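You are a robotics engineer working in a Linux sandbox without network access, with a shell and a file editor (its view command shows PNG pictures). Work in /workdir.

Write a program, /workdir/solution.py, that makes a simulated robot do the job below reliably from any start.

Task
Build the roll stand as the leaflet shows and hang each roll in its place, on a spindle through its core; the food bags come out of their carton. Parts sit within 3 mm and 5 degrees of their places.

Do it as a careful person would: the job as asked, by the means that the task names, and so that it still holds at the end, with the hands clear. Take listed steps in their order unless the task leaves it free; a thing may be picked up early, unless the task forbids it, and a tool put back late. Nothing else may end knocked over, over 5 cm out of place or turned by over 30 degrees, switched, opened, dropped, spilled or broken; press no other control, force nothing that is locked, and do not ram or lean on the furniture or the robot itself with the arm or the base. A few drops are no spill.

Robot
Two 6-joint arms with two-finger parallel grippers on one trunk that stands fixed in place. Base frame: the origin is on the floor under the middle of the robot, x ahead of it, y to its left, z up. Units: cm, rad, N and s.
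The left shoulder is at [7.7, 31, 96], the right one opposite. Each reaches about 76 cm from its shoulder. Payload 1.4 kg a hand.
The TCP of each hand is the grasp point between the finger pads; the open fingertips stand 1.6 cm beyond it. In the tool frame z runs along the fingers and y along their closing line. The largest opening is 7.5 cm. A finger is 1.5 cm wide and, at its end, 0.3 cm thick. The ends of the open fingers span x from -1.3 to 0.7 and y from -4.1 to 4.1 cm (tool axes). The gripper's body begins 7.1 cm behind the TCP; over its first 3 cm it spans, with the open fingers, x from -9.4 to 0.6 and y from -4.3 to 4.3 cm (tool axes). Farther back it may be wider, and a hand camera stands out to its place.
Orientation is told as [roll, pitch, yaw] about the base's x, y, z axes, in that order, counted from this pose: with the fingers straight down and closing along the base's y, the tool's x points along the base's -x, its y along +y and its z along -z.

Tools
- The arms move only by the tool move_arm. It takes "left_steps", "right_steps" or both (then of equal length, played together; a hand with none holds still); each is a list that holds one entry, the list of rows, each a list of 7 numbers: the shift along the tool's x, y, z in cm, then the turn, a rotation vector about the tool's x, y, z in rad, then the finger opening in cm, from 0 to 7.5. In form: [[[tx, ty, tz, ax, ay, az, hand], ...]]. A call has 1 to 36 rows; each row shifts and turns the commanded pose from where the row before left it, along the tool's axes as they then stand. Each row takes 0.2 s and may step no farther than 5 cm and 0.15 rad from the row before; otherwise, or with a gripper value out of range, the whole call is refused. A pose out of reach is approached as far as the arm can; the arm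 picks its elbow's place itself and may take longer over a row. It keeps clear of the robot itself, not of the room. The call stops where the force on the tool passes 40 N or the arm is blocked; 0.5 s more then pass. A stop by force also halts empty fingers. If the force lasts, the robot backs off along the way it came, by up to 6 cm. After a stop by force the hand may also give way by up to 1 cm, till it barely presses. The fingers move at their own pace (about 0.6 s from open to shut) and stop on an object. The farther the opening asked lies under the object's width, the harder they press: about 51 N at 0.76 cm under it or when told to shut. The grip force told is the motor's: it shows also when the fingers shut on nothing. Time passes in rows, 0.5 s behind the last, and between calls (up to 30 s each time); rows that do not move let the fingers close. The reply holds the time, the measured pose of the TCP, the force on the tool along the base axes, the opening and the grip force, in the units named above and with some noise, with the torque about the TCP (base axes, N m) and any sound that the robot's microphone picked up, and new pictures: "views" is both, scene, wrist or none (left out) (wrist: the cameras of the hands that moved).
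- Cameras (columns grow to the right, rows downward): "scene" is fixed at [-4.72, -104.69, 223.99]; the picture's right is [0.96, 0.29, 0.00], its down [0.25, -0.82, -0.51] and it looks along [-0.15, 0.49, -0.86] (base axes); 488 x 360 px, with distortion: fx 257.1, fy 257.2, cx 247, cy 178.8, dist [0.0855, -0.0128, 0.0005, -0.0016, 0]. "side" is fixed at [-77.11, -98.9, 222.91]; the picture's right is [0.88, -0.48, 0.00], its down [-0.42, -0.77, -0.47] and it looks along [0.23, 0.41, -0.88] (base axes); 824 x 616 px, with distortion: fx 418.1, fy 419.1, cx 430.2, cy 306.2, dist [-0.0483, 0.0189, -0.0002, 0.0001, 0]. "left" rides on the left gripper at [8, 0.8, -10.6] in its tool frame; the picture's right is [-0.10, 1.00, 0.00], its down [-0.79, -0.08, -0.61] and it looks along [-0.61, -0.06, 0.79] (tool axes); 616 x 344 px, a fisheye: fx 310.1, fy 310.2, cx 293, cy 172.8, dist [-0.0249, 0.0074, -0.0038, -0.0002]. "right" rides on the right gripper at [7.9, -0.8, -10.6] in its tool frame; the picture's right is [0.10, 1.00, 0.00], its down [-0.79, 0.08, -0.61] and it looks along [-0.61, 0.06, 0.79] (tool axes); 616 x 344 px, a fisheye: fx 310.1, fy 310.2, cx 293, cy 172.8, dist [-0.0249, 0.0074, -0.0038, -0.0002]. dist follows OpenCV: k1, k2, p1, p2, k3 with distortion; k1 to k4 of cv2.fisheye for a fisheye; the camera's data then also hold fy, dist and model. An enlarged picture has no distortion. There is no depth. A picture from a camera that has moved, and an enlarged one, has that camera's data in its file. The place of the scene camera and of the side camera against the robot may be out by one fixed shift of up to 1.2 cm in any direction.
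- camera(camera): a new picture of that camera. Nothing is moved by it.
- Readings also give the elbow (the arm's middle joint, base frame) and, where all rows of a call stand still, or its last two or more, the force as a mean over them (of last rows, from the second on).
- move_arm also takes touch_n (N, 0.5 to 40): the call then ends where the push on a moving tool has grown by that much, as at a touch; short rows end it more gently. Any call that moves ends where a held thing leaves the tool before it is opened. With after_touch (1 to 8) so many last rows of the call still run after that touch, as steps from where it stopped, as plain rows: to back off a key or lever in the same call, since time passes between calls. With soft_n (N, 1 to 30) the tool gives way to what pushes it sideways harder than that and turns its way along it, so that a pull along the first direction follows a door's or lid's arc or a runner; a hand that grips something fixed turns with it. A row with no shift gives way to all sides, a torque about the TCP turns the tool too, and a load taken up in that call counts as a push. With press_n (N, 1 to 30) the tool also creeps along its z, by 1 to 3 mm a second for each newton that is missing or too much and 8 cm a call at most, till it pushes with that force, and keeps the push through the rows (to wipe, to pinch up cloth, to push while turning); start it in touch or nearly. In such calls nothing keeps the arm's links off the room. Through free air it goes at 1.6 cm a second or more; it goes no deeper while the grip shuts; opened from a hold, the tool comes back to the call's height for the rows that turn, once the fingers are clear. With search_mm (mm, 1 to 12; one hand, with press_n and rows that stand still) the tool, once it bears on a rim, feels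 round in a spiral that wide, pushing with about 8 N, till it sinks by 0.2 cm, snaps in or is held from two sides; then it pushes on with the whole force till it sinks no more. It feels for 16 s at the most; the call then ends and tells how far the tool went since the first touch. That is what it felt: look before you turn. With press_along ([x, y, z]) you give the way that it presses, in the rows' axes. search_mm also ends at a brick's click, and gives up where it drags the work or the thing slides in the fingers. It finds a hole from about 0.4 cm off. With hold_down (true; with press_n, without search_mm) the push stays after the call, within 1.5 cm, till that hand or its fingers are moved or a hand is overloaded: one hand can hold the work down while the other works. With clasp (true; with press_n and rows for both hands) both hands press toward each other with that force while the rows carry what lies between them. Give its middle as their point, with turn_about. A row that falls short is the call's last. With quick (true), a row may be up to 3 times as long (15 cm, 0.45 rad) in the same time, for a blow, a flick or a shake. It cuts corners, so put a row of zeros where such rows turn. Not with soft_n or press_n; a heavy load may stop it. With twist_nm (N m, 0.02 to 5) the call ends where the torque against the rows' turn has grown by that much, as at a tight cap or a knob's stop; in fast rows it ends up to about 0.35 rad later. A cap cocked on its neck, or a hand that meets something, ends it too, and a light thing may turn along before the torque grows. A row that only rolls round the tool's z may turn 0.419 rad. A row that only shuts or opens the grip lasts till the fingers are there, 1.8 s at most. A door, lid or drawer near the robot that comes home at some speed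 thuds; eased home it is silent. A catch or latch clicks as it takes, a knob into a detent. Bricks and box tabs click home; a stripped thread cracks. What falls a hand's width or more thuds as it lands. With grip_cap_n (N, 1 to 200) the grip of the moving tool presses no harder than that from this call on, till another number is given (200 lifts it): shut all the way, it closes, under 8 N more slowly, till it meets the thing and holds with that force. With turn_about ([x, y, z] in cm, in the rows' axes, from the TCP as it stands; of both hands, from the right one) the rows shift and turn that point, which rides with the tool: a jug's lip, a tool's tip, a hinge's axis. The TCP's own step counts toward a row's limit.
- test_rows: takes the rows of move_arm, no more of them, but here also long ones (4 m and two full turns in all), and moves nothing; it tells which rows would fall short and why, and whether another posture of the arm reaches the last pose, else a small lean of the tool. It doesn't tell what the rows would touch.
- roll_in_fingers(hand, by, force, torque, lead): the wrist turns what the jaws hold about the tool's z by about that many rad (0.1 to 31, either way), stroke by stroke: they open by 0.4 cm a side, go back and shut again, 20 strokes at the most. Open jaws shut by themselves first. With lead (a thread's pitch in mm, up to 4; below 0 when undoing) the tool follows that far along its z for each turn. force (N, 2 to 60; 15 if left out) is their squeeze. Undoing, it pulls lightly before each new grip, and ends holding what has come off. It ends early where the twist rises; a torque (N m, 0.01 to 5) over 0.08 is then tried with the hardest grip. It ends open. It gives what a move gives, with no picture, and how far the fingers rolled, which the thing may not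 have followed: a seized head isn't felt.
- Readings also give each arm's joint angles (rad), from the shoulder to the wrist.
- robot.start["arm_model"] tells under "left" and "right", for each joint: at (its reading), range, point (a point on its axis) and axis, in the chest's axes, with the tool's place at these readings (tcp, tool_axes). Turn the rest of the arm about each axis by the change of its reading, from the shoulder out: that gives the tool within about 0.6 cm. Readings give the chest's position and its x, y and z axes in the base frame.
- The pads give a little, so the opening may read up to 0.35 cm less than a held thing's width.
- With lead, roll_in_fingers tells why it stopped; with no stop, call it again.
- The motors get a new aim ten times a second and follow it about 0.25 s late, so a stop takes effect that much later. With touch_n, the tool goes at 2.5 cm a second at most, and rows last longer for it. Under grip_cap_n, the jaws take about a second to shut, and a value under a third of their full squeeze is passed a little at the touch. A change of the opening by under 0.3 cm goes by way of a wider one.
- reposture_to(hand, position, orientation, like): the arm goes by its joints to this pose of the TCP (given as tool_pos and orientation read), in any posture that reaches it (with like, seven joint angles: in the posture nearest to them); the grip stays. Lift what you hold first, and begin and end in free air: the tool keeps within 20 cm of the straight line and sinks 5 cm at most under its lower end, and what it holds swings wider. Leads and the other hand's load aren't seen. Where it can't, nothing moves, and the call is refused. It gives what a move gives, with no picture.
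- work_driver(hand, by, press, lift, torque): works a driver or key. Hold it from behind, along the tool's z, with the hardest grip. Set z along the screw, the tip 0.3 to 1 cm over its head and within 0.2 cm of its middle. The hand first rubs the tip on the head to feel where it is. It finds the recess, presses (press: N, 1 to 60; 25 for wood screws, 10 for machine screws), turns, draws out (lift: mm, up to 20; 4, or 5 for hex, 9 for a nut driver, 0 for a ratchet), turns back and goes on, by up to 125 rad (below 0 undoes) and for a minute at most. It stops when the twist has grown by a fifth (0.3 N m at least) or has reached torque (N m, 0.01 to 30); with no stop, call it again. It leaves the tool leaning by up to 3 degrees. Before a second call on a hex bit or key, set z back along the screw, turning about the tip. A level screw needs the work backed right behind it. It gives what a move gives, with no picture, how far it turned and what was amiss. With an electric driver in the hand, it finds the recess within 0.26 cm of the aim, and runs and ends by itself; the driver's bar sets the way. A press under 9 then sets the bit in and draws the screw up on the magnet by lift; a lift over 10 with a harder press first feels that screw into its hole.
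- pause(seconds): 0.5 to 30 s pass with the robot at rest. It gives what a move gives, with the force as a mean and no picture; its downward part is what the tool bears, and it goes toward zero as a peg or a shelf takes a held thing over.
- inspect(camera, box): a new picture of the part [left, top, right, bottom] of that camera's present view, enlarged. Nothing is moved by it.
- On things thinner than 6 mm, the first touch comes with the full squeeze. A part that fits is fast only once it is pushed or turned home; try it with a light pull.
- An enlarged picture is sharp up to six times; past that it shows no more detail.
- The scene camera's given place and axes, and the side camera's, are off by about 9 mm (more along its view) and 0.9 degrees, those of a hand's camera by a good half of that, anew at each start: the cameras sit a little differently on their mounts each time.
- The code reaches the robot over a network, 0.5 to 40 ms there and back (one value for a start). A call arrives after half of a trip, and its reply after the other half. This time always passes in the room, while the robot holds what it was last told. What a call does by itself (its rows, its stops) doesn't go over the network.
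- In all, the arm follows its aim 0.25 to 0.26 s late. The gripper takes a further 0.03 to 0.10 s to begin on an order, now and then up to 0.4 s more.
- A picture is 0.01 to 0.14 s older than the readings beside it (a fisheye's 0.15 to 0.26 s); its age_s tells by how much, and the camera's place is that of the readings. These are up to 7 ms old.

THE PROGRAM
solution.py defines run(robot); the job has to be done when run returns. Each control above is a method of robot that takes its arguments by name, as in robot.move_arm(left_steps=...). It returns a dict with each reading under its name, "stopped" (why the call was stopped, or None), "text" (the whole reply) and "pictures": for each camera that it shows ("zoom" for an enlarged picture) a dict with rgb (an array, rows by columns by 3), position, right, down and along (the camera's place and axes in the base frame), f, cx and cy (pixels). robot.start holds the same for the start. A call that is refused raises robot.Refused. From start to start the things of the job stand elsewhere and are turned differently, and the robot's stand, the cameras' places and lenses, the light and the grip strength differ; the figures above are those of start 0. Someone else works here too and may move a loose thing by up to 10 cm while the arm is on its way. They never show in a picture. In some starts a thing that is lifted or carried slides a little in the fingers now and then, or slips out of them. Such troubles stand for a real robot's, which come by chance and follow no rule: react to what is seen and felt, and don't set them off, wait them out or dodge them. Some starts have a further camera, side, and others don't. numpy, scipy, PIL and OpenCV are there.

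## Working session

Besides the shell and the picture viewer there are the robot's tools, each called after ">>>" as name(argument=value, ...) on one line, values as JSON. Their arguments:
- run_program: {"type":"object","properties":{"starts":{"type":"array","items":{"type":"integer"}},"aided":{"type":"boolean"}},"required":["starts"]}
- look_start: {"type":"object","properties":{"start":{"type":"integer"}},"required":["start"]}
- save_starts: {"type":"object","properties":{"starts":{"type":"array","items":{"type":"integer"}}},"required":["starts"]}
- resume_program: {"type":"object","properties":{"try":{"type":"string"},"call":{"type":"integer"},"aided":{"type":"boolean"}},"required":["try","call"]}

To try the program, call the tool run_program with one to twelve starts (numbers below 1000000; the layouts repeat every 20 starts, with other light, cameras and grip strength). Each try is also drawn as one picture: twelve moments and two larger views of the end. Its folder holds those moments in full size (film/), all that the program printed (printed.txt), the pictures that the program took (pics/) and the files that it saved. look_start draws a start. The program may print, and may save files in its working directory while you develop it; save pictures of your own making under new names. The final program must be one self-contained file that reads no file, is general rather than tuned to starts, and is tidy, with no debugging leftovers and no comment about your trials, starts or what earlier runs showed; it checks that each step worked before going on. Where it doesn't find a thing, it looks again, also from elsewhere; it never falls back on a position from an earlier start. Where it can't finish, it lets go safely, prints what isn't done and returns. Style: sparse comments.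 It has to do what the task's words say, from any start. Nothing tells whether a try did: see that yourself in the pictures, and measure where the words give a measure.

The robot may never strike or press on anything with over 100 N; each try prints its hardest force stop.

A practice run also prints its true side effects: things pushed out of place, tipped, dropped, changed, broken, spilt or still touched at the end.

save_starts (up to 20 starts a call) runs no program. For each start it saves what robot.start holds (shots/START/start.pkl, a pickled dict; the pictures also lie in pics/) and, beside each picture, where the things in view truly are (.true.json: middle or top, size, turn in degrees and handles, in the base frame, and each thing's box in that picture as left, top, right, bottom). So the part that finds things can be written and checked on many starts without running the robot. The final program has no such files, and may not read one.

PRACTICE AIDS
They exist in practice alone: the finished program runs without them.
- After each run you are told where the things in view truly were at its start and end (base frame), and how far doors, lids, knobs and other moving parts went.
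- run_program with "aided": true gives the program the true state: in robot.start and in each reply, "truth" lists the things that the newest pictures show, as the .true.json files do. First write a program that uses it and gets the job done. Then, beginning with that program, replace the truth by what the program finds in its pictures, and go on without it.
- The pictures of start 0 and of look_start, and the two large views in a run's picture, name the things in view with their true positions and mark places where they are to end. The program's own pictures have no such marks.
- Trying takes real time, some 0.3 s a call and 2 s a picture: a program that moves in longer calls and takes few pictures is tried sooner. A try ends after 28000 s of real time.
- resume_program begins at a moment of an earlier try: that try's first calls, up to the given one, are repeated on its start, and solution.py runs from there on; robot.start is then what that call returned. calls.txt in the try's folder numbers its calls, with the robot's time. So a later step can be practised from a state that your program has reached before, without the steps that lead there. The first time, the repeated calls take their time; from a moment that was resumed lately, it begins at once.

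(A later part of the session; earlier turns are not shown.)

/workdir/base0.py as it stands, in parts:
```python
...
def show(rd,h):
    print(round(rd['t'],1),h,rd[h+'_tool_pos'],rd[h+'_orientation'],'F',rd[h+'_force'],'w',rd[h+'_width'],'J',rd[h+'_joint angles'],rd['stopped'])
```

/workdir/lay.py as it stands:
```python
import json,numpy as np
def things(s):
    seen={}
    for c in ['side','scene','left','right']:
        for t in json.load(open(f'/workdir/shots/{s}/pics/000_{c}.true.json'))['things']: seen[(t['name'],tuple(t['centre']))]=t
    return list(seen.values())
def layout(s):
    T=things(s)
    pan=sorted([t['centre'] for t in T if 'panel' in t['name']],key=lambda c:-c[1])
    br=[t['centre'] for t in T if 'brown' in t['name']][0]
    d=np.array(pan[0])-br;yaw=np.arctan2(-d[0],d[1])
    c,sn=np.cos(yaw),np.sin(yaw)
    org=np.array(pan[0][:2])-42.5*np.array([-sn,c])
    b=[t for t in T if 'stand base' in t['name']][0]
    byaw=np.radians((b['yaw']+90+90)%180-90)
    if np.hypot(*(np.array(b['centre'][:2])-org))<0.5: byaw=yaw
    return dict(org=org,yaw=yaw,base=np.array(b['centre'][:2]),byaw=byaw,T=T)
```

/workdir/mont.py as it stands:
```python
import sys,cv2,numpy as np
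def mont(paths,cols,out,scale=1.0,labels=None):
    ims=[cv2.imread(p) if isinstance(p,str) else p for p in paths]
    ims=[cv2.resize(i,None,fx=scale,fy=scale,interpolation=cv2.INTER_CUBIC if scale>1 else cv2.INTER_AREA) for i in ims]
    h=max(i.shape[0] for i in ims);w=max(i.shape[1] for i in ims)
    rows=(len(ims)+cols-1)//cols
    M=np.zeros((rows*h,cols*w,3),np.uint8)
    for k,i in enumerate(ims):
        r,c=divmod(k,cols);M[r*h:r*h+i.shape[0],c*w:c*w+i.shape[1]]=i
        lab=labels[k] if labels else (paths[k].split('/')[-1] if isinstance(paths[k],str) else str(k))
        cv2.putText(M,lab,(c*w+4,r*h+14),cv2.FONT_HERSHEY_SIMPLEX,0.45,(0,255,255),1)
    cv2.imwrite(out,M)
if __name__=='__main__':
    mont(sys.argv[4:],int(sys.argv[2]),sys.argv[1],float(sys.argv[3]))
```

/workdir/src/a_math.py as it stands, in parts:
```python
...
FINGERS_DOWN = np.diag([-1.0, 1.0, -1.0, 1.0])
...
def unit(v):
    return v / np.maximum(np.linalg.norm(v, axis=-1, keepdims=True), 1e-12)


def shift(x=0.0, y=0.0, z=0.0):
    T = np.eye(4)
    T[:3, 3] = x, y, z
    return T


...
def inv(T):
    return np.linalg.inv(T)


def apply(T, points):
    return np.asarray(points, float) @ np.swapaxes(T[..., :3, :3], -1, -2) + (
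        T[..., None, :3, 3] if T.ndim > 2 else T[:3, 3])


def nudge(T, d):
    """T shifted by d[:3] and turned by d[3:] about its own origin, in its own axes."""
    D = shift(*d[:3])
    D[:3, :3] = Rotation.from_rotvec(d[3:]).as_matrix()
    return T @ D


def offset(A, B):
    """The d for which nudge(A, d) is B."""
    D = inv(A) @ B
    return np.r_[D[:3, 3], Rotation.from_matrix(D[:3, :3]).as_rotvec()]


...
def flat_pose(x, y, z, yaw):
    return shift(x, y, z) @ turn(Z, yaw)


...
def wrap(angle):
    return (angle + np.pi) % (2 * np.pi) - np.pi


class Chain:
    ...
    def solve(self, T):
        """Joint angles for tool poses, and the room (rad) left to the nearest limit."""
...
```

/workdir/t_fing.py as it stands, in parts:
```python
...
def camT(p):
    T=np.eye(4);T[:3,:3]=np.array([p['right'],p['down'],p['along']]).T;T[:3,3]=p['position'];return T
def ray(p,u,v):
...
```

View /workdir/v/a.png

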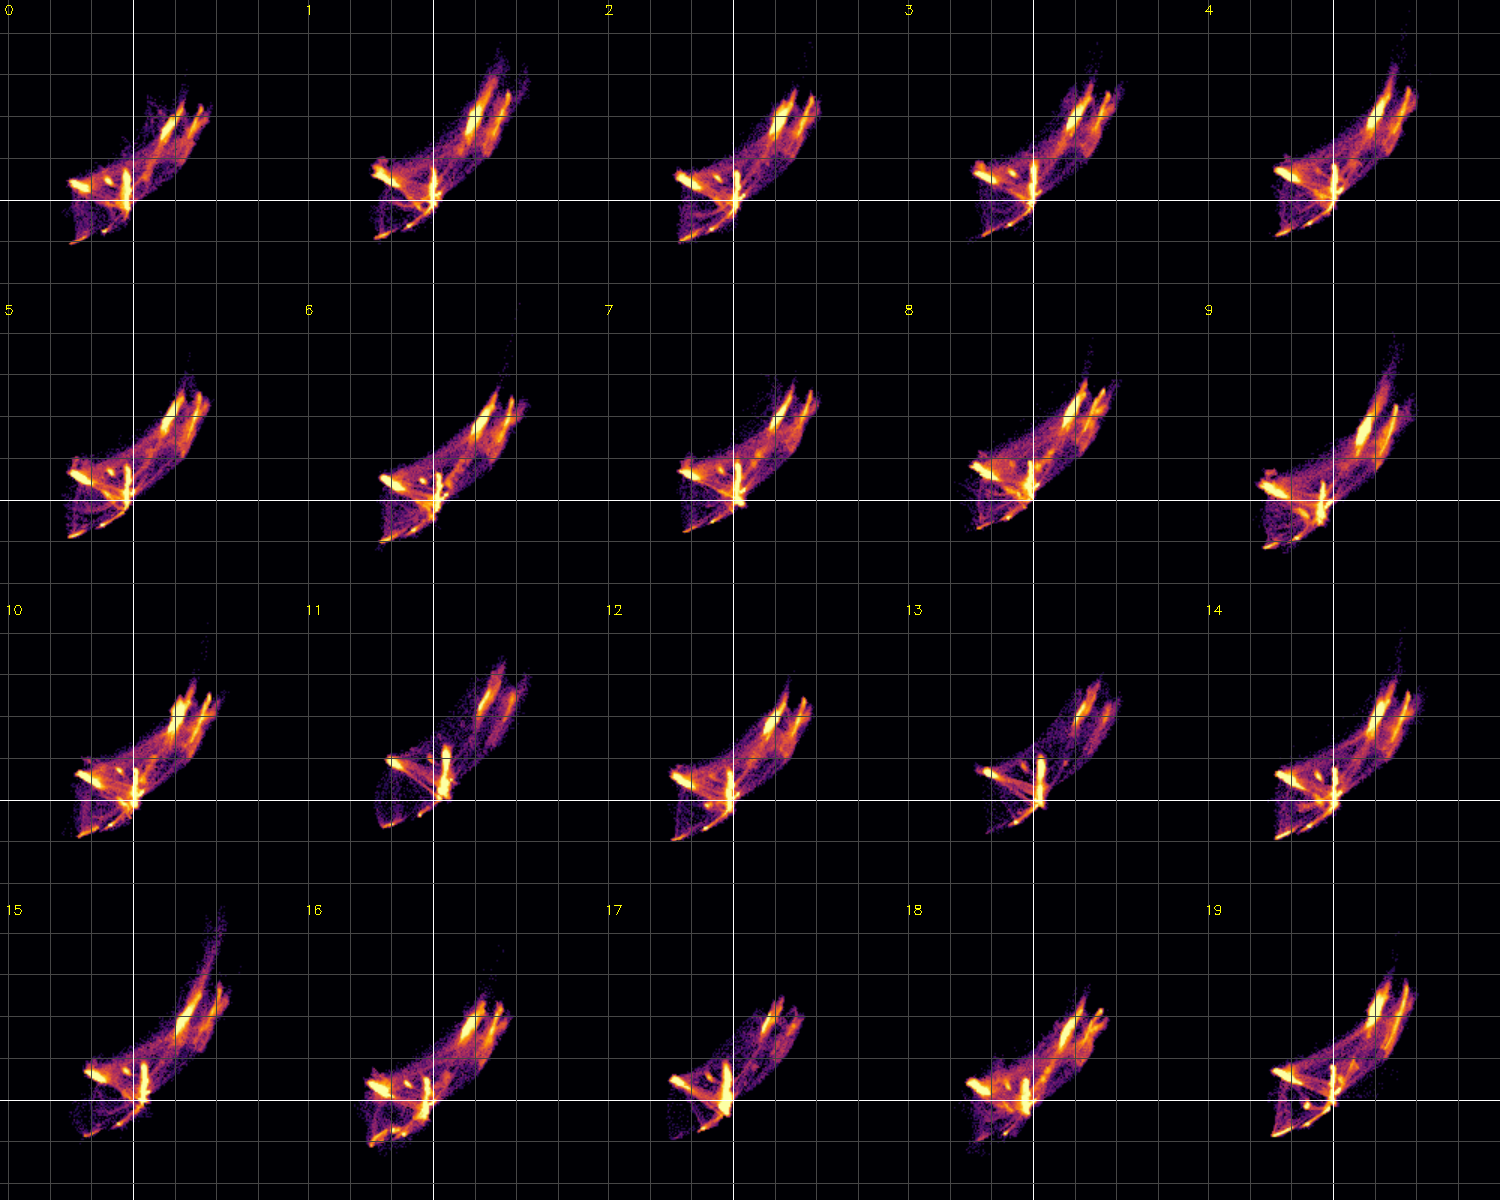

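```bash
cd /workdir; cat > src/b_shapes.py <<'E'


# ---------------------------------------------------------------- shapes

GREEN, WOOD, BROWN, BLUE, GREY, DARK = range(6)

TABLE_Z, BOARD_Z = 73.5, 74.7
PLATE, WALL_TOP, GROOVE_Y, GROOVE_HALF = 1.2, 2.8, 11.2, 0.57
RAIL_X, RAIL_SEATS, NOTCH = 12.2, (4.5, 9.86), 1.62
SPINDLE_X, SPINDLE_SEATS = (-8.4, -2.8, 2.8, 8.4), (4.8, 6.0, 7.2, 8.4)
SPINDLE_HALF, SPINDLE_R, ROLL_HALF, CORE_R = 13.1, 0.6, 10.0, 1.3


def box(x0, x1, y0, y1, z0, z1):
    return np.array(list(itertools.product((x0, x1), (y0, y1), (z0, z1))), float)


def slab(profile, half):
    """An (x, z) outline drawn out along y."""
    return np.array([(x, y, z) for x, z in profile for y in (-half, half)])


def rings(stations, n=20):
    a = np.arange(n) * 2 * np.pi / n
    return np.vstack([np.c_[np.full(n, x), r * np.cos(a), r * np.sin(a)] for x, r in stations])


class Shape:
    """Convex solids of known colour, with marks along their edges."""

    def __init__(self, solids, marked=True, spacing=0.6):
        self.colours = np.array([colour for _, colour in solids])
        self.boxes = np.array([(p.min(0), p.max(0)) for p, _ in solids])
        self.low, self.high = self.boxes[:, 0].min(0), self.boxes[:, 1].max(0)
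        faces, edges = [], []
        for points, _ in solids:
            hull = ConvexHull(points)
            faces.append(np.unique(hull.equations.round(6), axis=0))
            for i, near in enumerate(hull.neighbors):
                for k, j in enumerate(near):
                    if i < j and hull.equations[i, :3] @ hull.equations[j, :3] < 0.93:
                        edges.append(points[np.sort(np.delete(hull.simplices[i], k))])
        most = max(map(len, faces))
        self.planes = np.array([np.vstack([f, np.repeat(f[:1], most - len(f), 0)]) for f in faces])
        marks = []
        for a, b in edges:
            n = int(np.linalg.norm(b - a) / spacing + 0.3)
            marks += [np.r_[a + (b - a) * (k + 0.5) / n, unit(b - a)] for k in range(n)]
        marks = np.array(marks).reshape(-1, 6)
        marks = marks[np.sort(np.unique(marks[:, :3].round(2), axis=0, return_index=True)[1])]
        self.skin = np.vstack([marks[:, :3]] + [p for p, _ in solids])
        self.skin = self.skin[np.unique((self.skin / 0.9).round(), axis=0, return_index=True)[1]]
        self.edge_marks = marks if marked else marks[:0]

    def marks(self, eye):
        """Points on the edges and the edges' directions, as seen from eye."""
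        return self.edge_marks[:, :3], self.edge_marks[:, 3:]

    def cast(self, eye, rays):
        """For the rays that hit: their indices, distances, colours and face normals."""
        with np.errstate(divide="ignore", invalid="ignore"):
            t = (np.array([self.low, self.high]) - eye)[:, None] / rays
            index = np.flatnonzero((t.min(0).max(1) < t.max(0).min(1)) & (t.max(0).min(1) > 0))
            rate = np.einsum("nd,skd->nsk", rays[index], self.planes[..., :3], optimize=True)
            t = -(self.planes[..., :3] @ eye + self.planes[..., 3]) / rate
        enter = np.where(rate < 0, t, -np.inf)
        face, near = enter.argmax(2), enter.max(2)
        near[(near > np.where(rate >= 0, t, np.inf).min(2)) | (near < 0)] = np.inf
        solid = near.argmin(1)
        rows = np.arange(len(index))
        return index, near[rows, solid], self.colours[solid], self.planes[solid, face[rows, solid], :3]

    def distance(self, points):
        """Roughly how far points lie outside the shape."""
        gap = np.maximum(self.boxes[:, 0] - points[:, None], points[:, None] - self.boxes[:, 1])
        outside = np.linalg.norm(np.maximum(gap, 0), axis=2)
        planes = (np.einsum("nd,skd->nsk", points, self.planes[..., :3], optimize=True) + self.planes[..., 3]).max(2)
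        return np.where(outside > 0, np.maximum(outside, planes), planes).min(1)


class Rod(Shape):
    """A roll or a spindle: round about x, its outline depends on the eye."""

    def __init__(self, half, radius, colour, taper=0.0):
        self.half, self.radius, self.end_radius, self.taper = half, radius, radius - 0.45 * taper, taper
        stations = [(-half, self.end_radius), (half, self.end_radius), (taper - half, radius), (half - taper, radius)]
        super().__init__([(np.unique(rings(stations), axis=0), colour)], marked=False)
        self.skin = rings([(x, radius) for x in np.linspace(-half, half, 15)], 8)

    def marks(self, eye):
        along = np.linspace(-1, 1, int(self.half * 3)) * (self.half - self.taper - 0.3)
        facing = np.arctan2(eye[2], eye[1])
        spread = np.arccos(min(1.0, self.radius / np.hypot(eye[1], eye[2])))
        points = [np.c_[along, np.tile(self.radius * np.array([np.cos(a), np.sin(a)]), (len(along), 1))]
                  for a in (facing - spread, facing + spread)]
        rim = rings([(-self.half, self.end_radius), (self.half, self.end_radius)], int(8 + 12 * self.radius))
        return np.vstack(points + [rim]), np.vstack([np.tile(X, (2 * len(along), 1)), unit(np.cross(X, rim))])


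def panel_top(x):
    return 8.78 + 0.2157 * x


def panel_shape():
    slots = sorted([(x, 0.46, z) for x, z in zip((-RAIL_X, RAIL_X), RAIL_SEATS)]
                   + [(x, 0.7, z) for x, z in zip(SPINDLE_X, SPINDLE_SEATS)])
    solids, foot = [], [(-14, 0.35), (-13.75, 0), (-14, panel_top(-14))]
    for x, half, seat in slots:
        a, b = x - half, x + half
        solids.append(foot + [(a, 0), (a, panel_top(a) - 0.33), (a - 0.2, panel_top(a - 0.2))])
        solids.append([(a, 0), (b, 0), (b, seat), (a, seat)])
        foot = [(b, 0), (b, panel_top(b) - 0.25), (b + 0.2, panel_top(b + 0.2))]
    solids.append(foot + [(13.75, 0), (14, 0.35), (14, panel_top(14))])
    return Shape([(slab(s, 0.5), WOOD) for s in solids])


def rail_shape():
    a, b = GROOVE_Y - 0.57, GROOVE_Y + 0.57
    middle = [(s * x, z) for s in (-1, 1) for x, z in ((a - 0.2, 0), (a, 0.3), (a, 3.2))]
    end = [[(a, NOTCH), (b, NOTCH), (b, 3.2), (a, 3.2)], [(b, 0.3), (b + 0.2, 0), (13, 0), (13, 3.2), (b, 3.2)]]
    return Shape([(slab(middle, 0.4), BROWN)] + [(slab(p, 0.4) * (s, 1, 1), BROWN) for p in end for s in (-1, 1)])


def base_shape():
    solids = [box(-14.8, 14.8, -13.1, 13.1, 0, PLATE)]
    inner, outer, end = GROOVE_HALF, 1.5, 14.1
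    wall = [(inner, PLATE), (outer, PLATE), (outer, WALL_TOP), (inner + 0.2, WALL_TOP), (inner, WALL_TOP - 0.3)]
    for y, s in itertools.product((-GROOVE_Y, GROOVE_Y), (-1, 1)):
        solids.append(slab(wall, end)[:, [1, 0, 2]] * (1, s, 1) + (0, y, 0))
        solids.append(box(s * end, s * 14.8, y - outer, y + outer, PLATE, WALL_TOP))
    return Shape([(s, WOOD) for s in solids])


# Where the board's racks hold the parts, across the board from the middle of the base's place.
RACK_SPINDLES, RACK_RAILS, RACK_PANELS = (17.9, 21.2, 24.5, 27.8), (31.1, 34.9), (38.7, 42.5)
CRADLES = {"brown": -18.8, "blue": -26.1, "silver": -33.4, "white": -40.7}


def rack_shape():
    gaps = [(y, 0.75) for y in RACK_SPINDLES] + [(y, 0.55) for y in RACK_RAILS] + [(y, 0.65) for y in RACK_PANELS]
    cuts = [16.4] + [y + s * half for y, half in gaps for s in (-1, 1)] + [43.9]
    return Shape([(box(x - 0.4, x + 0.4, a, b, 0, 2), GREY)
                  for x in (-7.5, 7.5) for a, b in zip(cuts[::2], cuts[1::2])], spacing=0.8)


def finger_shape(side, parts):
    """A finger in the tool's axes with its pad at y = 0, as sections (z, far x, near x, thickness)."""
    sections = [(1.6, -1.1, 0.5, 0.3), (-1.2, -3.1, 0.65, 0.56), (-4.8, -6.0, 0.6, 2.4), (-5.6, -9.4, 0.6, 2.45),
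                (-7.1, -9.4, 0.6, 2.45)]
    cuts = [np.array([(x, side * y, z) for x in (x0, x1) for y in (0, t)]) for z, x0, x1, t in sections]
    return [(np.vstack(cuts[k:k + 2]), DARK) for k in parts]


def along_z(stations, x):
    return rings(stations, 10)[:, [1, 2, 0]] + (x, 0, 0)


BASE, PANEL, RAIL, RACK = base_shape(), panel_shape(), rail_shape(), rack_shape()
SPINDLE = Rod(SPINDLE_HALF, SPINDLE_R, BROWN, taper=0.55)
ROLLS = {"silver": Rod(ROLL_HALF, 1.75, GREY), "brown": Rod(ROLL_HALF, 2.15, BROWN),
         "blue": Rod(ROLL_HALF, 1.8, BLUE), "white": Rod(ROLL_HALF, 2.0, GREY)}
BOARD = Shape([(box(-17.5, 38.5, -45, 45, -1.2, 0), GREEN)], spacing=1.2)
CARTON = Shape([(box(-10.75, 10.25, -2.7, 2.7, 0, 5.2), GREY)])
FLAP = Shape([(slab([(-10.75, 5.2), (-6.2, 7.2), (-6.2, 5.2)], 2.7), GREY)], marked=False)
LEAFLET = Shape([(slab([(18.6, 0), (38, 0), (38, 26.5)], 21) + (0, -22, 0), GREY)], marked=False, spacing=9)
FINGERS = {s: Shape(finger_shape(s, range(4)), marked=False, spacing=1.2) for s in (-1, 1)}
FINGERTIPS = {s: Shape(finger_shape(s, [0]), spacing=0.15) for s in (-1, 1)}
PALM = Shape([(box(-9.4, 0.6, -4.4, 4.4, -10.1, -5.9), DARK), (along_z([(-21, 3.3), (-10.1, 3.3)], -4.4), DARK)],
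             marked=False, spacing=2)
CAMERA = Shape([(box(6, 11, -3, 3, -14.5, -9), DARK), (box(-1, 8, -2, 2, -17, -12.5), DARK)], marked=False, spacing=2)


class Part:
    """A shape with its place in the room, or in a hand's axes while it is held."""

    def __init__(self, name, shape, pose, hand=None):
        self.name, self.shape, self.place, self.hand = name, shape, pose, hand

    @property
    def pose(self):
        return self.place if self.hand is None else self.hand.pose @ self.place

    def attach(self, hand):
        pose = self.pose
        self.hand, self.place = hand, pose if hand is None else inv(hand.pose) @ pose
E
cat > src/c_vision.py <<'E'


# ---------------------------------------------------------------- seeing

# log(R/G) and log(B/G) of each colour: its middle, the half-length of its streak and its width.
CHROMA = {GREEN: ((-0.28, -0.135), (0.07, 0.04), 0.07), WOOD: ((0.25, -0.53), (0.08, -0.22), 0.065),
          BROWN: ((0.39, -0.46), (0.08, -0.2), 0.075), BLUE: ((-0.27, 0.2), (0.08, -0.04), 0.08),
          GREY: ((0.0, -0.05), (0.01, -0.11), 0.07)}
# How well a colour seen (columns) stands for a colour expected (rows).
AKIN = np.array([[1, 0.02, 0.02, 0.1, 0.2, 0.5], [0.02, 1, 0.6, 0.02, 0.06, 0.3], [0.02, 0.6, 1, 0.02, 0.1, 0.4],
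                 [0.1, 0.02, 0.02, 1, 0.3, 0.2], [0.25, 0.1, 0.1, 0.3, 1, 0.6], [0.1, 0.1, 0.1, 0.1, 0.3, 1]])


def camera_pose(picture):
    T = shift(*picture["position"])
    T[:3, :3] = Rotation.from_matrix(np.array([picture[k] for k in ("right", "down", "along")]).T).as_matrix()
    return T


def sample(image, uv):
    """The image's values at any array of pixel positions."""
    flat = np.asarray(uv, np.float32).reshape(-1, 2)
    padded = np.zeros((-(-max(len(flat), 1) // 1024) * 1024, 2), np.float32)
    padded[:len(flat)] = flat
    out = cv2.remap(image, padded.reshape(-1, 1024, 2), None, cv2.INTER_LINEAR, borderMode=cv2.BORDER_REPLICATE)
    return out.reshape(len(padded), -1)[:len(flat)].reshape(uv.shape[:-1] + image.shape[2:])


class View:
    """One picture from a hand's camera, whole or enlarged."""

    def __init__(self, picture, hand, whole=None):
        self.hand, self.whole = hand, whole
        self.dist = picture["dist"] if picture.get("model") == "fisheye" else None
        self.focal = np.array([picture["f"], picture.get("fy", picture["f"])])
        self.centre = np.array([picture["cx"], picture["cy"]]) - 0.5
        self.rgb = cv2.GaussianBlur(picture["rgb"].astype(np.float32), (0, 0), 0.7)
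        self.size = np.array(self.rgb.shape[1::-1])
        self.colours = self.classify()
        self.akin = self.colours @ AKIN.T.astype(np.float32)

    def classify(self):
        rgb = self.rgb + 4
        chroma = np.log(rgb[..., [0, 2]] / rgb[..., 1:2])
        blur = (2.0 / rgb[..., 1]) ** 2
        odds = []
        for middle, streak, width in CHROMA.values():
            d, streak = chroma - np.float32(middle), np.float32(streak)
            d = d - np.clip(d @ streak / (streak @ streak), -1, 1)[..., None] * streak
            odds.append((1 + (d ** 2).sum(-1) / (4 * (width ** 2 + blur))) ** -4)
        odds = np.stack(odds, -1)
        dark = np.clip((42 - self.rgb.max(-1, keepdims=True)) / 24, 0, 1)
        dark = dark * np.maximum(odds[..., GREY:] / odds.sum(-1, keepdims=True), dark ** 2)
        return np.concatenate([odds / odds.sum(-1, keepdims=True) * (1 - dark), dark], -1).astype(np.float32)

    @property
    def pose(self):
        return self.hand.pose @ self.hand.mount

    def warp(self, angle):
        a2 = angle ** 2
        return angle * (1 + a2 * (self.dist[0] + a2 * (self.dist[1] + a2 * (self.dist[2] + a2 * self.dist[3]))))

    def pixels(self, p):
        """Where points, given in the camera's axes, show."""
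        if self.dist is None:
            return self.centre + self.focal * p[..., :2] / np.maximum(p[..., 2:], 1e-3)
        r = np.maximum(np.hypot(p[..., 0], p[..., 1]), 1e-9)
        return self.centre + self.focal * p[..., :2] * (self.warp(np.minimum(np.arctan2(r, p[..., 2]), 1.4)) / r)[..., None]

    def rays(self, uv):
        m = (uv - self.centre) / self.focal
        if self.dist is None:
            return unit(np.concatenate([m, np.ones_like(m[..., :1])], -1))
        table = np.linspace(0, 1.4, 200)
        angle = np.interp(np.linalg.norm(m, axis=-1, keepdims=True), self.warp(table), table)
        return np.concatenate([unit(m) * np.sin(angle), np.cos(angle)], -1)

    def shows(self, p, margin=4):
        uv = self.pixels(p)
        inside = ((uv >= margin) & (uv < self.size - 1 - margin)).all(-1) & (p[..., 2] > 0.48 * np.linalg.norm(p, axis=-1))
        return inside if self.whole is None else inside & self.whole.shows(p, 1)


def cast(eye, rays, parts):
    """For rays from a camera at pose eye: the distance, part, colour and normal of what each meets."""
    depth, which = np.full(len(rays), np.inf), np.full(len(rays), -1)
    colour, normal = np.full(len(rays), GREY), np.tile(Z, (len(rays), 1))
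    for k, part in enumerate(parts):
        pose = part.pose
        M = inv(pose) @ eye
        index, t, c, n = part.shape.cast(M[:3, 3], rays @ M[:3, :3].T)
        nearer = t < depth[index]
        index = index[nearer]
        depth[index], which[index], colour[index], normal[index] = t[nearer], k, c[nearer], n[nearer] @ pose[:3, :3].T
    return depth, which, colour, normal


def outline(view, parts, wanted):
    """The marks of the wanted parts that should show as clean edges, and what lies to each side of them."""
    eye, found = view.pose, []
    for k, part in enumerate(parts):
        if part in wanted:
            M = inv(eye) @ part.pose
            points, tangents = part.shape.marks(inv(M)[:3, 3])
            found.append(np.c_[apply(M, points), tangents @ M[:3, :3].T, np.full(len(points), k)])
    found = np.vstack(found)
    found = found[view.shows(found[:, :3], 6)]
    p, owner = found[:, :3], found[:, 6].astype(int)
    uv = view.pixels(p)
    slope = np.stack([view.pixels(p + 1e-3 * axis) - uv for axis in np.eye(3)], -1) * 1e3
    tangent = np.einsum("nij,nj->ni", slope, found[:, 3:6])
    normal = unit(tangent) @ [[0, 1], [-1, 0]]
    cells = np.c_[(uv / 4).round(), (2 * np.abs(normal[:, 0])).round(), owner]
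    rays = view.rays(uv[:, None] + normal[:, None] * np.array([-3.2, -0.9, 0.9, 3.2])[:, None])
    depth, which, colour, facing = (a.reshape(len(p), 4, *a.shape[1:]) for a in cast(eye, rays.reshape(-1, 3), parts))
    far = np.linalg.norm(p, axis=1)[:, None]
    own = (which[:, 1:3] == owner[:, None]) & (np.abs(depth[:, 1:3] - far) < 0.6 + far * 0.015)
    keep = own.any(1) & (depth[:, 1:3] > far - 0.8 - far * 0.015).all(1)
    keep &= (colour[:, 0] == colour[:, 1]) & (colour[:, 2] == colour[:, 3])
    keep &= ((colour != DARK) | (which == owner[:, None])).all(1)
    alike = np.einsum("nkd,nkd->nk", facing[:, :3], facing[:, 1:])
    round_side = np.array([isinstance(part.shape, Rod) for part in parts] + [False])[which[:, 1:3]]
    crease = ((alike[:, [0, 2]] > 0.95) | round_side).all(1) & ((alike[:, 1] < 0.8) | (which[:, 1] != which[:, 2]))
    keep &= (colour[:, 1] != colour[:, 2]) | crease
    keep = np.flatnonzero(keep)
    keep = keep[np.unique(cells[keep], axis=0, return_index=True)[1]]
    lit = np.where(round_side.any(1), 0, facing[:, 2, 2] - facing[:, 1, 2])
    pull = np.einsum("ni,nij->nj", normal, slope) @ eye[:3, :3].T
    return dict(point=apply(eye, p[keep]), pull=pull[keep], uv=uv[keep], normal=normal[keep],
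                owner=owner[keep], sides=colour[keep, 1:3], lit=lit[keep])


def edges_near(view, marks, reach, count=4):
    """For each mark, the offsets (px) of the likeliest edges along its normal, and their merits."""
    steps = np.arange(-reach - 4, reach + 4.1, 0.5)
    uv = marks["uv"][:, None] + marks["normal"][:, None] * steps[:, None]
    beside = marks["normal"][:, None, ::-1] * (1.2, -1.2)
    rgb = sum(sample(view.rgb, uv + k * beside) for k in (-1, 0, 1)) / 3
    rise = gaussian_filter1d(rgb, 1.2, axis=1, order=1) * 2
    light = rise.mean(-1)
    tint = np.linalg.norm(rise - light[..., None], axis=-1)
    rows = np.arange(len(uv))
    differ = (marks["sides"][:, 0] != marks["sides"][:, 1]) & (marks["sides"].max(1) != DARK)
    strength = np.hypot(light * np.where(differ, 0.45, 1)[:, None], tint * np.where(differ, 2, 1)[:, None])
    akin = np.concatenate([sample(view.akin[..., k:k + 3].copy(), uv) for k in (0, 3)], -1)
    before, after = akin[rows, :, marks["sides"][:, 0]], akin[rows, :, marks["sides"][:, 1]]
    match = np.roll(before, 5, 1) * np.roll(after, -5, 1)
    swapped = np.roll(before, -5, 1) * np.roll(after, 5, 1)
    same = np.maximum(np.roll(before, 5, 1) * np.roll(after, 5, 1), np.roll(before, -5, 1) * np.roll(after, -5, 1))
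    match = np.where(differ[:, None], np.maximum(match - 0.6 * np.maximum(swapped, same), 0.15 * match), 0.6 * match)
    match *= np.where(~differ[:, None] & (light * marks["lit"][:, None] < 0) & (abs(marks["lit"]) > 0.4)[:, None], 0.3, 1)
    contrast = strength / (rgb.mean(-1) + 25)
    left, right = np.roll(strength, 1, 1), np.roll(strength, -1, 1)
    merit = match * contrast ** 2 / (contrast ** 2 + 0.025 ** 2) * ((strength > left) & (strength >= right))
    merit[:, np.abs(steps) > reach] = 0
    place = steps + 0.25 * np.clip((right - left) / np.maximum(2 * strength - left - right, 1e-6), -1, 1)
    best = np.argsort(-merit * np.exp(-0.5 * (steps / reach) ** 2), axis=1)[:, :count]
    return place[rows[:, None], best], merit[rows[:, None], best]


def spread(*sigmas):
    """A covariance from the shifts' sigmas (cm) and the turns' (degrees)."""
    return np.diag(np.r_[sigmas[:3], np.radians(sigmas[3:])] ** 2)


class Fit:
    """Moves hands and parts, each within its covariance, till their edges lie on those in the views."""

    def __init__(self, views, parts, wanted, doubts):
        self.views, self.parts, self.wanted = views, parts, wanted
        self.movers = list(doubts)
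        self.origins = [m.place.copy() for m in self.movers]
        self.root = np.zeros((6 * len(doubts),) * 2)
        for k, cov in enumerate(doubts.values()):
            self.root[6 * k:6 * k + 6, 6 * k:6 * k + 6] = np.linalg.cholesky(cov + 1e-12 * np.eye(6))
        self.state, self.cov = np.zeros(len(self.root)), np.eye(len(self.root))
        self.random = np.random.default_rng(0)

    def run(self):
        for width, starts in ((2.2, 24), (1.6, 6), (1.0, 0), (0.7, 0)):
            if not self.measure(width):
                break
            self.step(width, starts)
        return self

    def measure(self, width):
        rows = []
        for view in self.views:
            marks = outline(view, self.parts, self.wanted)
            if not len(marks["uv"]):
                continue
            J = np.zeros((len(marks["uv"]), len(self.state)))
            for k, mover in enumerate(self.movers):
                moved = np.array([part is mover or part.hand is mover for part in self.parts])[marks["owner"]]
                pose = mover.pose
                pull = marks["pull"] @ pose[:3, :3] * (moved - float(view.hand is mover))[:, None]
                J[:, 6 * k:6 * k + 6] = np.c_[pull, np.cross(apply(inv(pose), marks["point"]), pull)]
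            J = J @ self.root
            doubt = np.sqrt(((J @ self.cov) * J).sum(1))
            reach = int(np.clip(3 * np.percentile(doubt, 90) + 2.5 * width, 4, 45))
            place, merit = edges_near(view, marks, reach, 3 if reach < 10 else 6)
            noise = np.hypot(0.6, 0.025 * np.linalg.norm(marks["pull"], axis=1))
            rows.append((J, place, merit, noise, marks["owner"], marks["sides"][:, 0] != marks["sides"][:, 1]))
        most = max([r[1].shape[1] for r in rows], default=0)
        rows = [(J, *(np.pad(a, ((0, 0), (0, most - a.shape[1]))) for a in (place, merit)), *rest)
                for J, place, merit, *rest in rows]
        self.owner = np.zeros(0, int)
        if rows:
            self.J, place, self.merit, self.noise, self.owner, self.bold = (np.concatenate(a) for a in zip(*rows))
            self.place = place + (self.J @ self.state)[:, None]
            # Parts with few marks count for more, so that each is fitted in its own right.
            self.weight = np.minimum(1.0, 120 / np.bincount(self.owner))[self.owner] ** 0.5
        return bool(rows)

    def settle(self, state, widths):
        """Expectation-maximisation from a state; returns its score, the state and its information."""
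        for width in widths:
            sigma = self.noise * width / 0.6
            miss = self.place - (self.J @ state)[:, None]
            odds = self.merit * np.exp(-0.5 * (miss / sigma[:, None]) ** 2)
            total = odds.sum(1) + 0.08
            weight = self.weight * (1 - 0.08 / total) / (2.0 * sigma) ** 2
            mean = (odds * miss).sum(1) / np.maximum(total - 0.08, 1e-9)
            information = np.eye(len(state)) + self.J.T @ (weight[:, None] * self.J)
            state = state + np.linalg.solve(information, self.J.T @ (weight * mean) - state)
        return 0.25 * self.weight @ np.log(total / 0.08) - 0.5 * state @ state, state, information

    def step(self, width, starts):
        root = np.linalg.cholesky(self.cov)
        doubt = np.percentile(np.linalg.norm(self.J @ root, axis=1), 80)
        widths = np.geomspace(max(width, 0.6 * doubt), width, 5)
        tries = [self.settle(self.state, np.r_[widths, width]), self.settle(self.state, [width] * 4)]
        if doubt > 1.5 * width:
            for _ in range(starts):
                tries.append(self.settle(self.state + 1.2 * root @ self.random.normal(size=len(root)), widths[1:]))
            for k in range(0, len(root), 6):
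                for _ in range(starts // 6):
                    kick = np.zeros(len(root))
                    kick[k:k + 6] = 1.3 * self.random.normal(size=6)
                    tries.append(self.settle(max(tries, key=lambda t: t[0])[1] + root @ kick, widths[2:]))
        _, self.state, self.information = max(tries, key=lambda t: t[0])
        self.cov = np.linalg.inv(self.information) * 4 + (self.cov * 0.08 if starts else 0)
        for mover, origin, d in zip(self.movers, self.origins, (self.root @ self.state).reshape(-1, 6)):
            mover.place = nudge(origin, d)

    def undo(self, mover):
        mover.place = self.origins[self.movers.index(mover)]

    def support(self, *parts):
        """How many marks of these parts were looked for, and the share of them that lie on an edge."""
        mine = np.isin(self.owner, [self.parts.index(p) for p in parts if p in self.parts])
        if not mine.any():
            return 0, 0.0
        miss = np.abs(self.place - (self.J @ self.state)[:, None])
        hit = ((miss < 2 * self.noise[:, None]) & (self.merit > 0.06)).any(1)
        weight = np.where(self.bold, 1.0, 0.3)[mine]
        return int(mine.sum()), float(weight @ hit[mine] / weight.sum())

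    def doubt(self, *movers):
        """The covariance left, in the movers' own axes."""
        index = np.concatenate([6 * self.movers.index(m) + np.arange(6) for m in movers])
        cov = np.linalg.inv(self.information) if len(self.owner) else np.eye(len(self.root))
        return (self.root @ cov @ self.root.T)[np.ix_(index, index)]
E
cat > dev.py <<'E'
"""offline helpers"""
import glob,pickle,json,time
for f in sorted(glob.glob('/workdir/src/[a-y]_*.py')): exec(compile(open(f).read(),f,'exec'))
from lay import layout
from mont import mont
np.set_printoptions(precision=2,suppress=True,linewidth=170)
def rpy(p,o):
    T=shift(*p);T[:3,:3]=Rotation.from_euler('xyz',o).as_matrix();return T@FINGERS_DOWN
class H:
    def __init__(s,pose,mount): s.place=pose;s.mount=mount
    @property
    def pose(s): return s.place
def hand_parts(h,w):
    return [Part('f',FINGERS[s],shift(0,s*w/2,0),h) for s in(-1,1)]+[Part('palm',PALM,np.eye(4),h)]
def truth_parts(s):
    L=layout(s);B=flat_pose(*L['org'],BOARD_Z,L['yaw'])
    P=[Part('board',BOARD,B),Part('rack',RACK,B),Part('leaflet',LEAFLET,B),Part('base',BASE,flat_pose(*L['base'],BOARD_Z,L['byaw']))]
    for t in L['T']:
        n=t['name'];c=t['centre'];y=np.radians(t['yaw'])
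        if abs(wrap(y-L['yaw']))<0.012:y=L['yaw']
        if 'panel' in n:P.append(Part('panel',PANEL,flat_pose(c[0],c[1],75,y)))
        if 'rail' in n:P.append(Part('rail',RAIL,flat_pose(c[0],c[1],75.5,y)))
        if 'spindle' in n:P.append(Part('spindle',SPINDLE,flat_pose(*c,y)))
        if 'carton' in n:P+= [Part('carton',CARTON,B@shift(0.3,-40.7,0)),Part('flap',FLAP,B@shift(0.3,-40.7,0))]
        for k in ROLLS:
            if n.startswith(k):P.append(Part(k,ROLLS[k],flat_pose(*c,y)))
    return P
def draw(view,parts,wanted=None,sc=2,gamma=0.7):
    m=outline(view,parts,wanted or parts);pl,me=edges_near(view,m,4,3)
    im=cv2.resize((255*(view.rgb[...,::-1]/255)**gamma).astype(np.uint8),None,fx=sc,fy=sc,interpolation=cv2.INTER_CUBIC)
    hit=((np.abs(pl)<1.3)&(me>0.06)).any(1)
    for uv,h,sd in zip(m['uv'],hit,m['sides']):
        cv2.circle(im,tuple(((uv+.5)*sc*16-8).astype(int)),14,((0,255,0) if sd[0]!=sd[1] else (255,200,0)) if h else (0,0,255),-1,cv2.LINE_AA,4)
    return im
E
cat > t_fit.py <<'E'
from dev import *
import sys
s=int(sys.argv[1]);L=pickle.load(open(f'runs/008_start{s}/cal.pkl','rb'))['log'];P=truth_parts(s);ims=[]
for i in map(int,sys.argv[2:]):
    l=L[i];h=l['h'];T=rpy(l['rd'][h+'_tool_pos'],l['rd'][h+'_orientation']);hd=H(T,inv(T)@camera_pose(l['pic']))
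    t=time.time();v=View(l['pic'],hd);parts=P+hand_parts(hd,l['rd'][h+'_width']);t1=time.time()
    for _ in range(2): f=Fit([v],parts,P,{hd:spread(.7,.7,.7,2.5,2.5,2.5)}).run()
    d=offset(T,hd.pose);print(i,h,d[:3],np.degrees(d[3:]),f.support(*P),np.sqrt(np.diag(f.doubt(hd)))*[1,1,1,57,57,57],round(t1-t,2),round(time.time()-t1,2))
    ims.append(draw(v,parts,P,1.5))
mont(ims,2,'v/a.png')
E
python3 t_fit.py 4 5 7 9 30 31 33
```

```text
5 right [ 0.53 -0.45 -0.21] [ 0.83 -1.93  0.36] (808, 0.8952086553323029) [0.05 0.03 0.05 0.06 0.12 0.04] 0.1 0.91
7 right [ 0.02  1.11 -0.29] [ 1.68 -1.39  0.72] (731, 0.9454102355808286) [0.05 0.09 0.09 0.12 0.11 0.07] 0.07 0.88
9 right [ 0.28  0.8  -0.42] [ 0.69 -1.68  0.18] (812, 0.9381145170618854) [0.05 0.06 0.05 0.1  0.09 0.06] 0.05 0.89
30 left [ 0.53 -0.75 -0.01] [ 1.04 -0.18  0.73] (615, 0.777558190601669) [0.05 0.06 0.05 0.09 0.09 0.07] 0.06 0.5
31 left [ 0.54 -0.61 -0.07] [1.55 0.04 0.46] (1083, 0.8341183959261618) [0.03 0.03 0.02 0.05 0.07 0.04] 0.06 0.79
33 left [ 0.66 -0.24 -0.05] [1.33 0.36 0.55] (1101, 0.9299087292300487) [0.04 0.03 0.02 0.04 0.07 0.04] 0.06 0.82/workdir/src/c_vision.py:213: RuntimeWarning: divide by zero encountered in divide
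  self.weight = np.minimum(1.0, 120 / np.bincount(self.owner))[self.owner] ** 0.5
```

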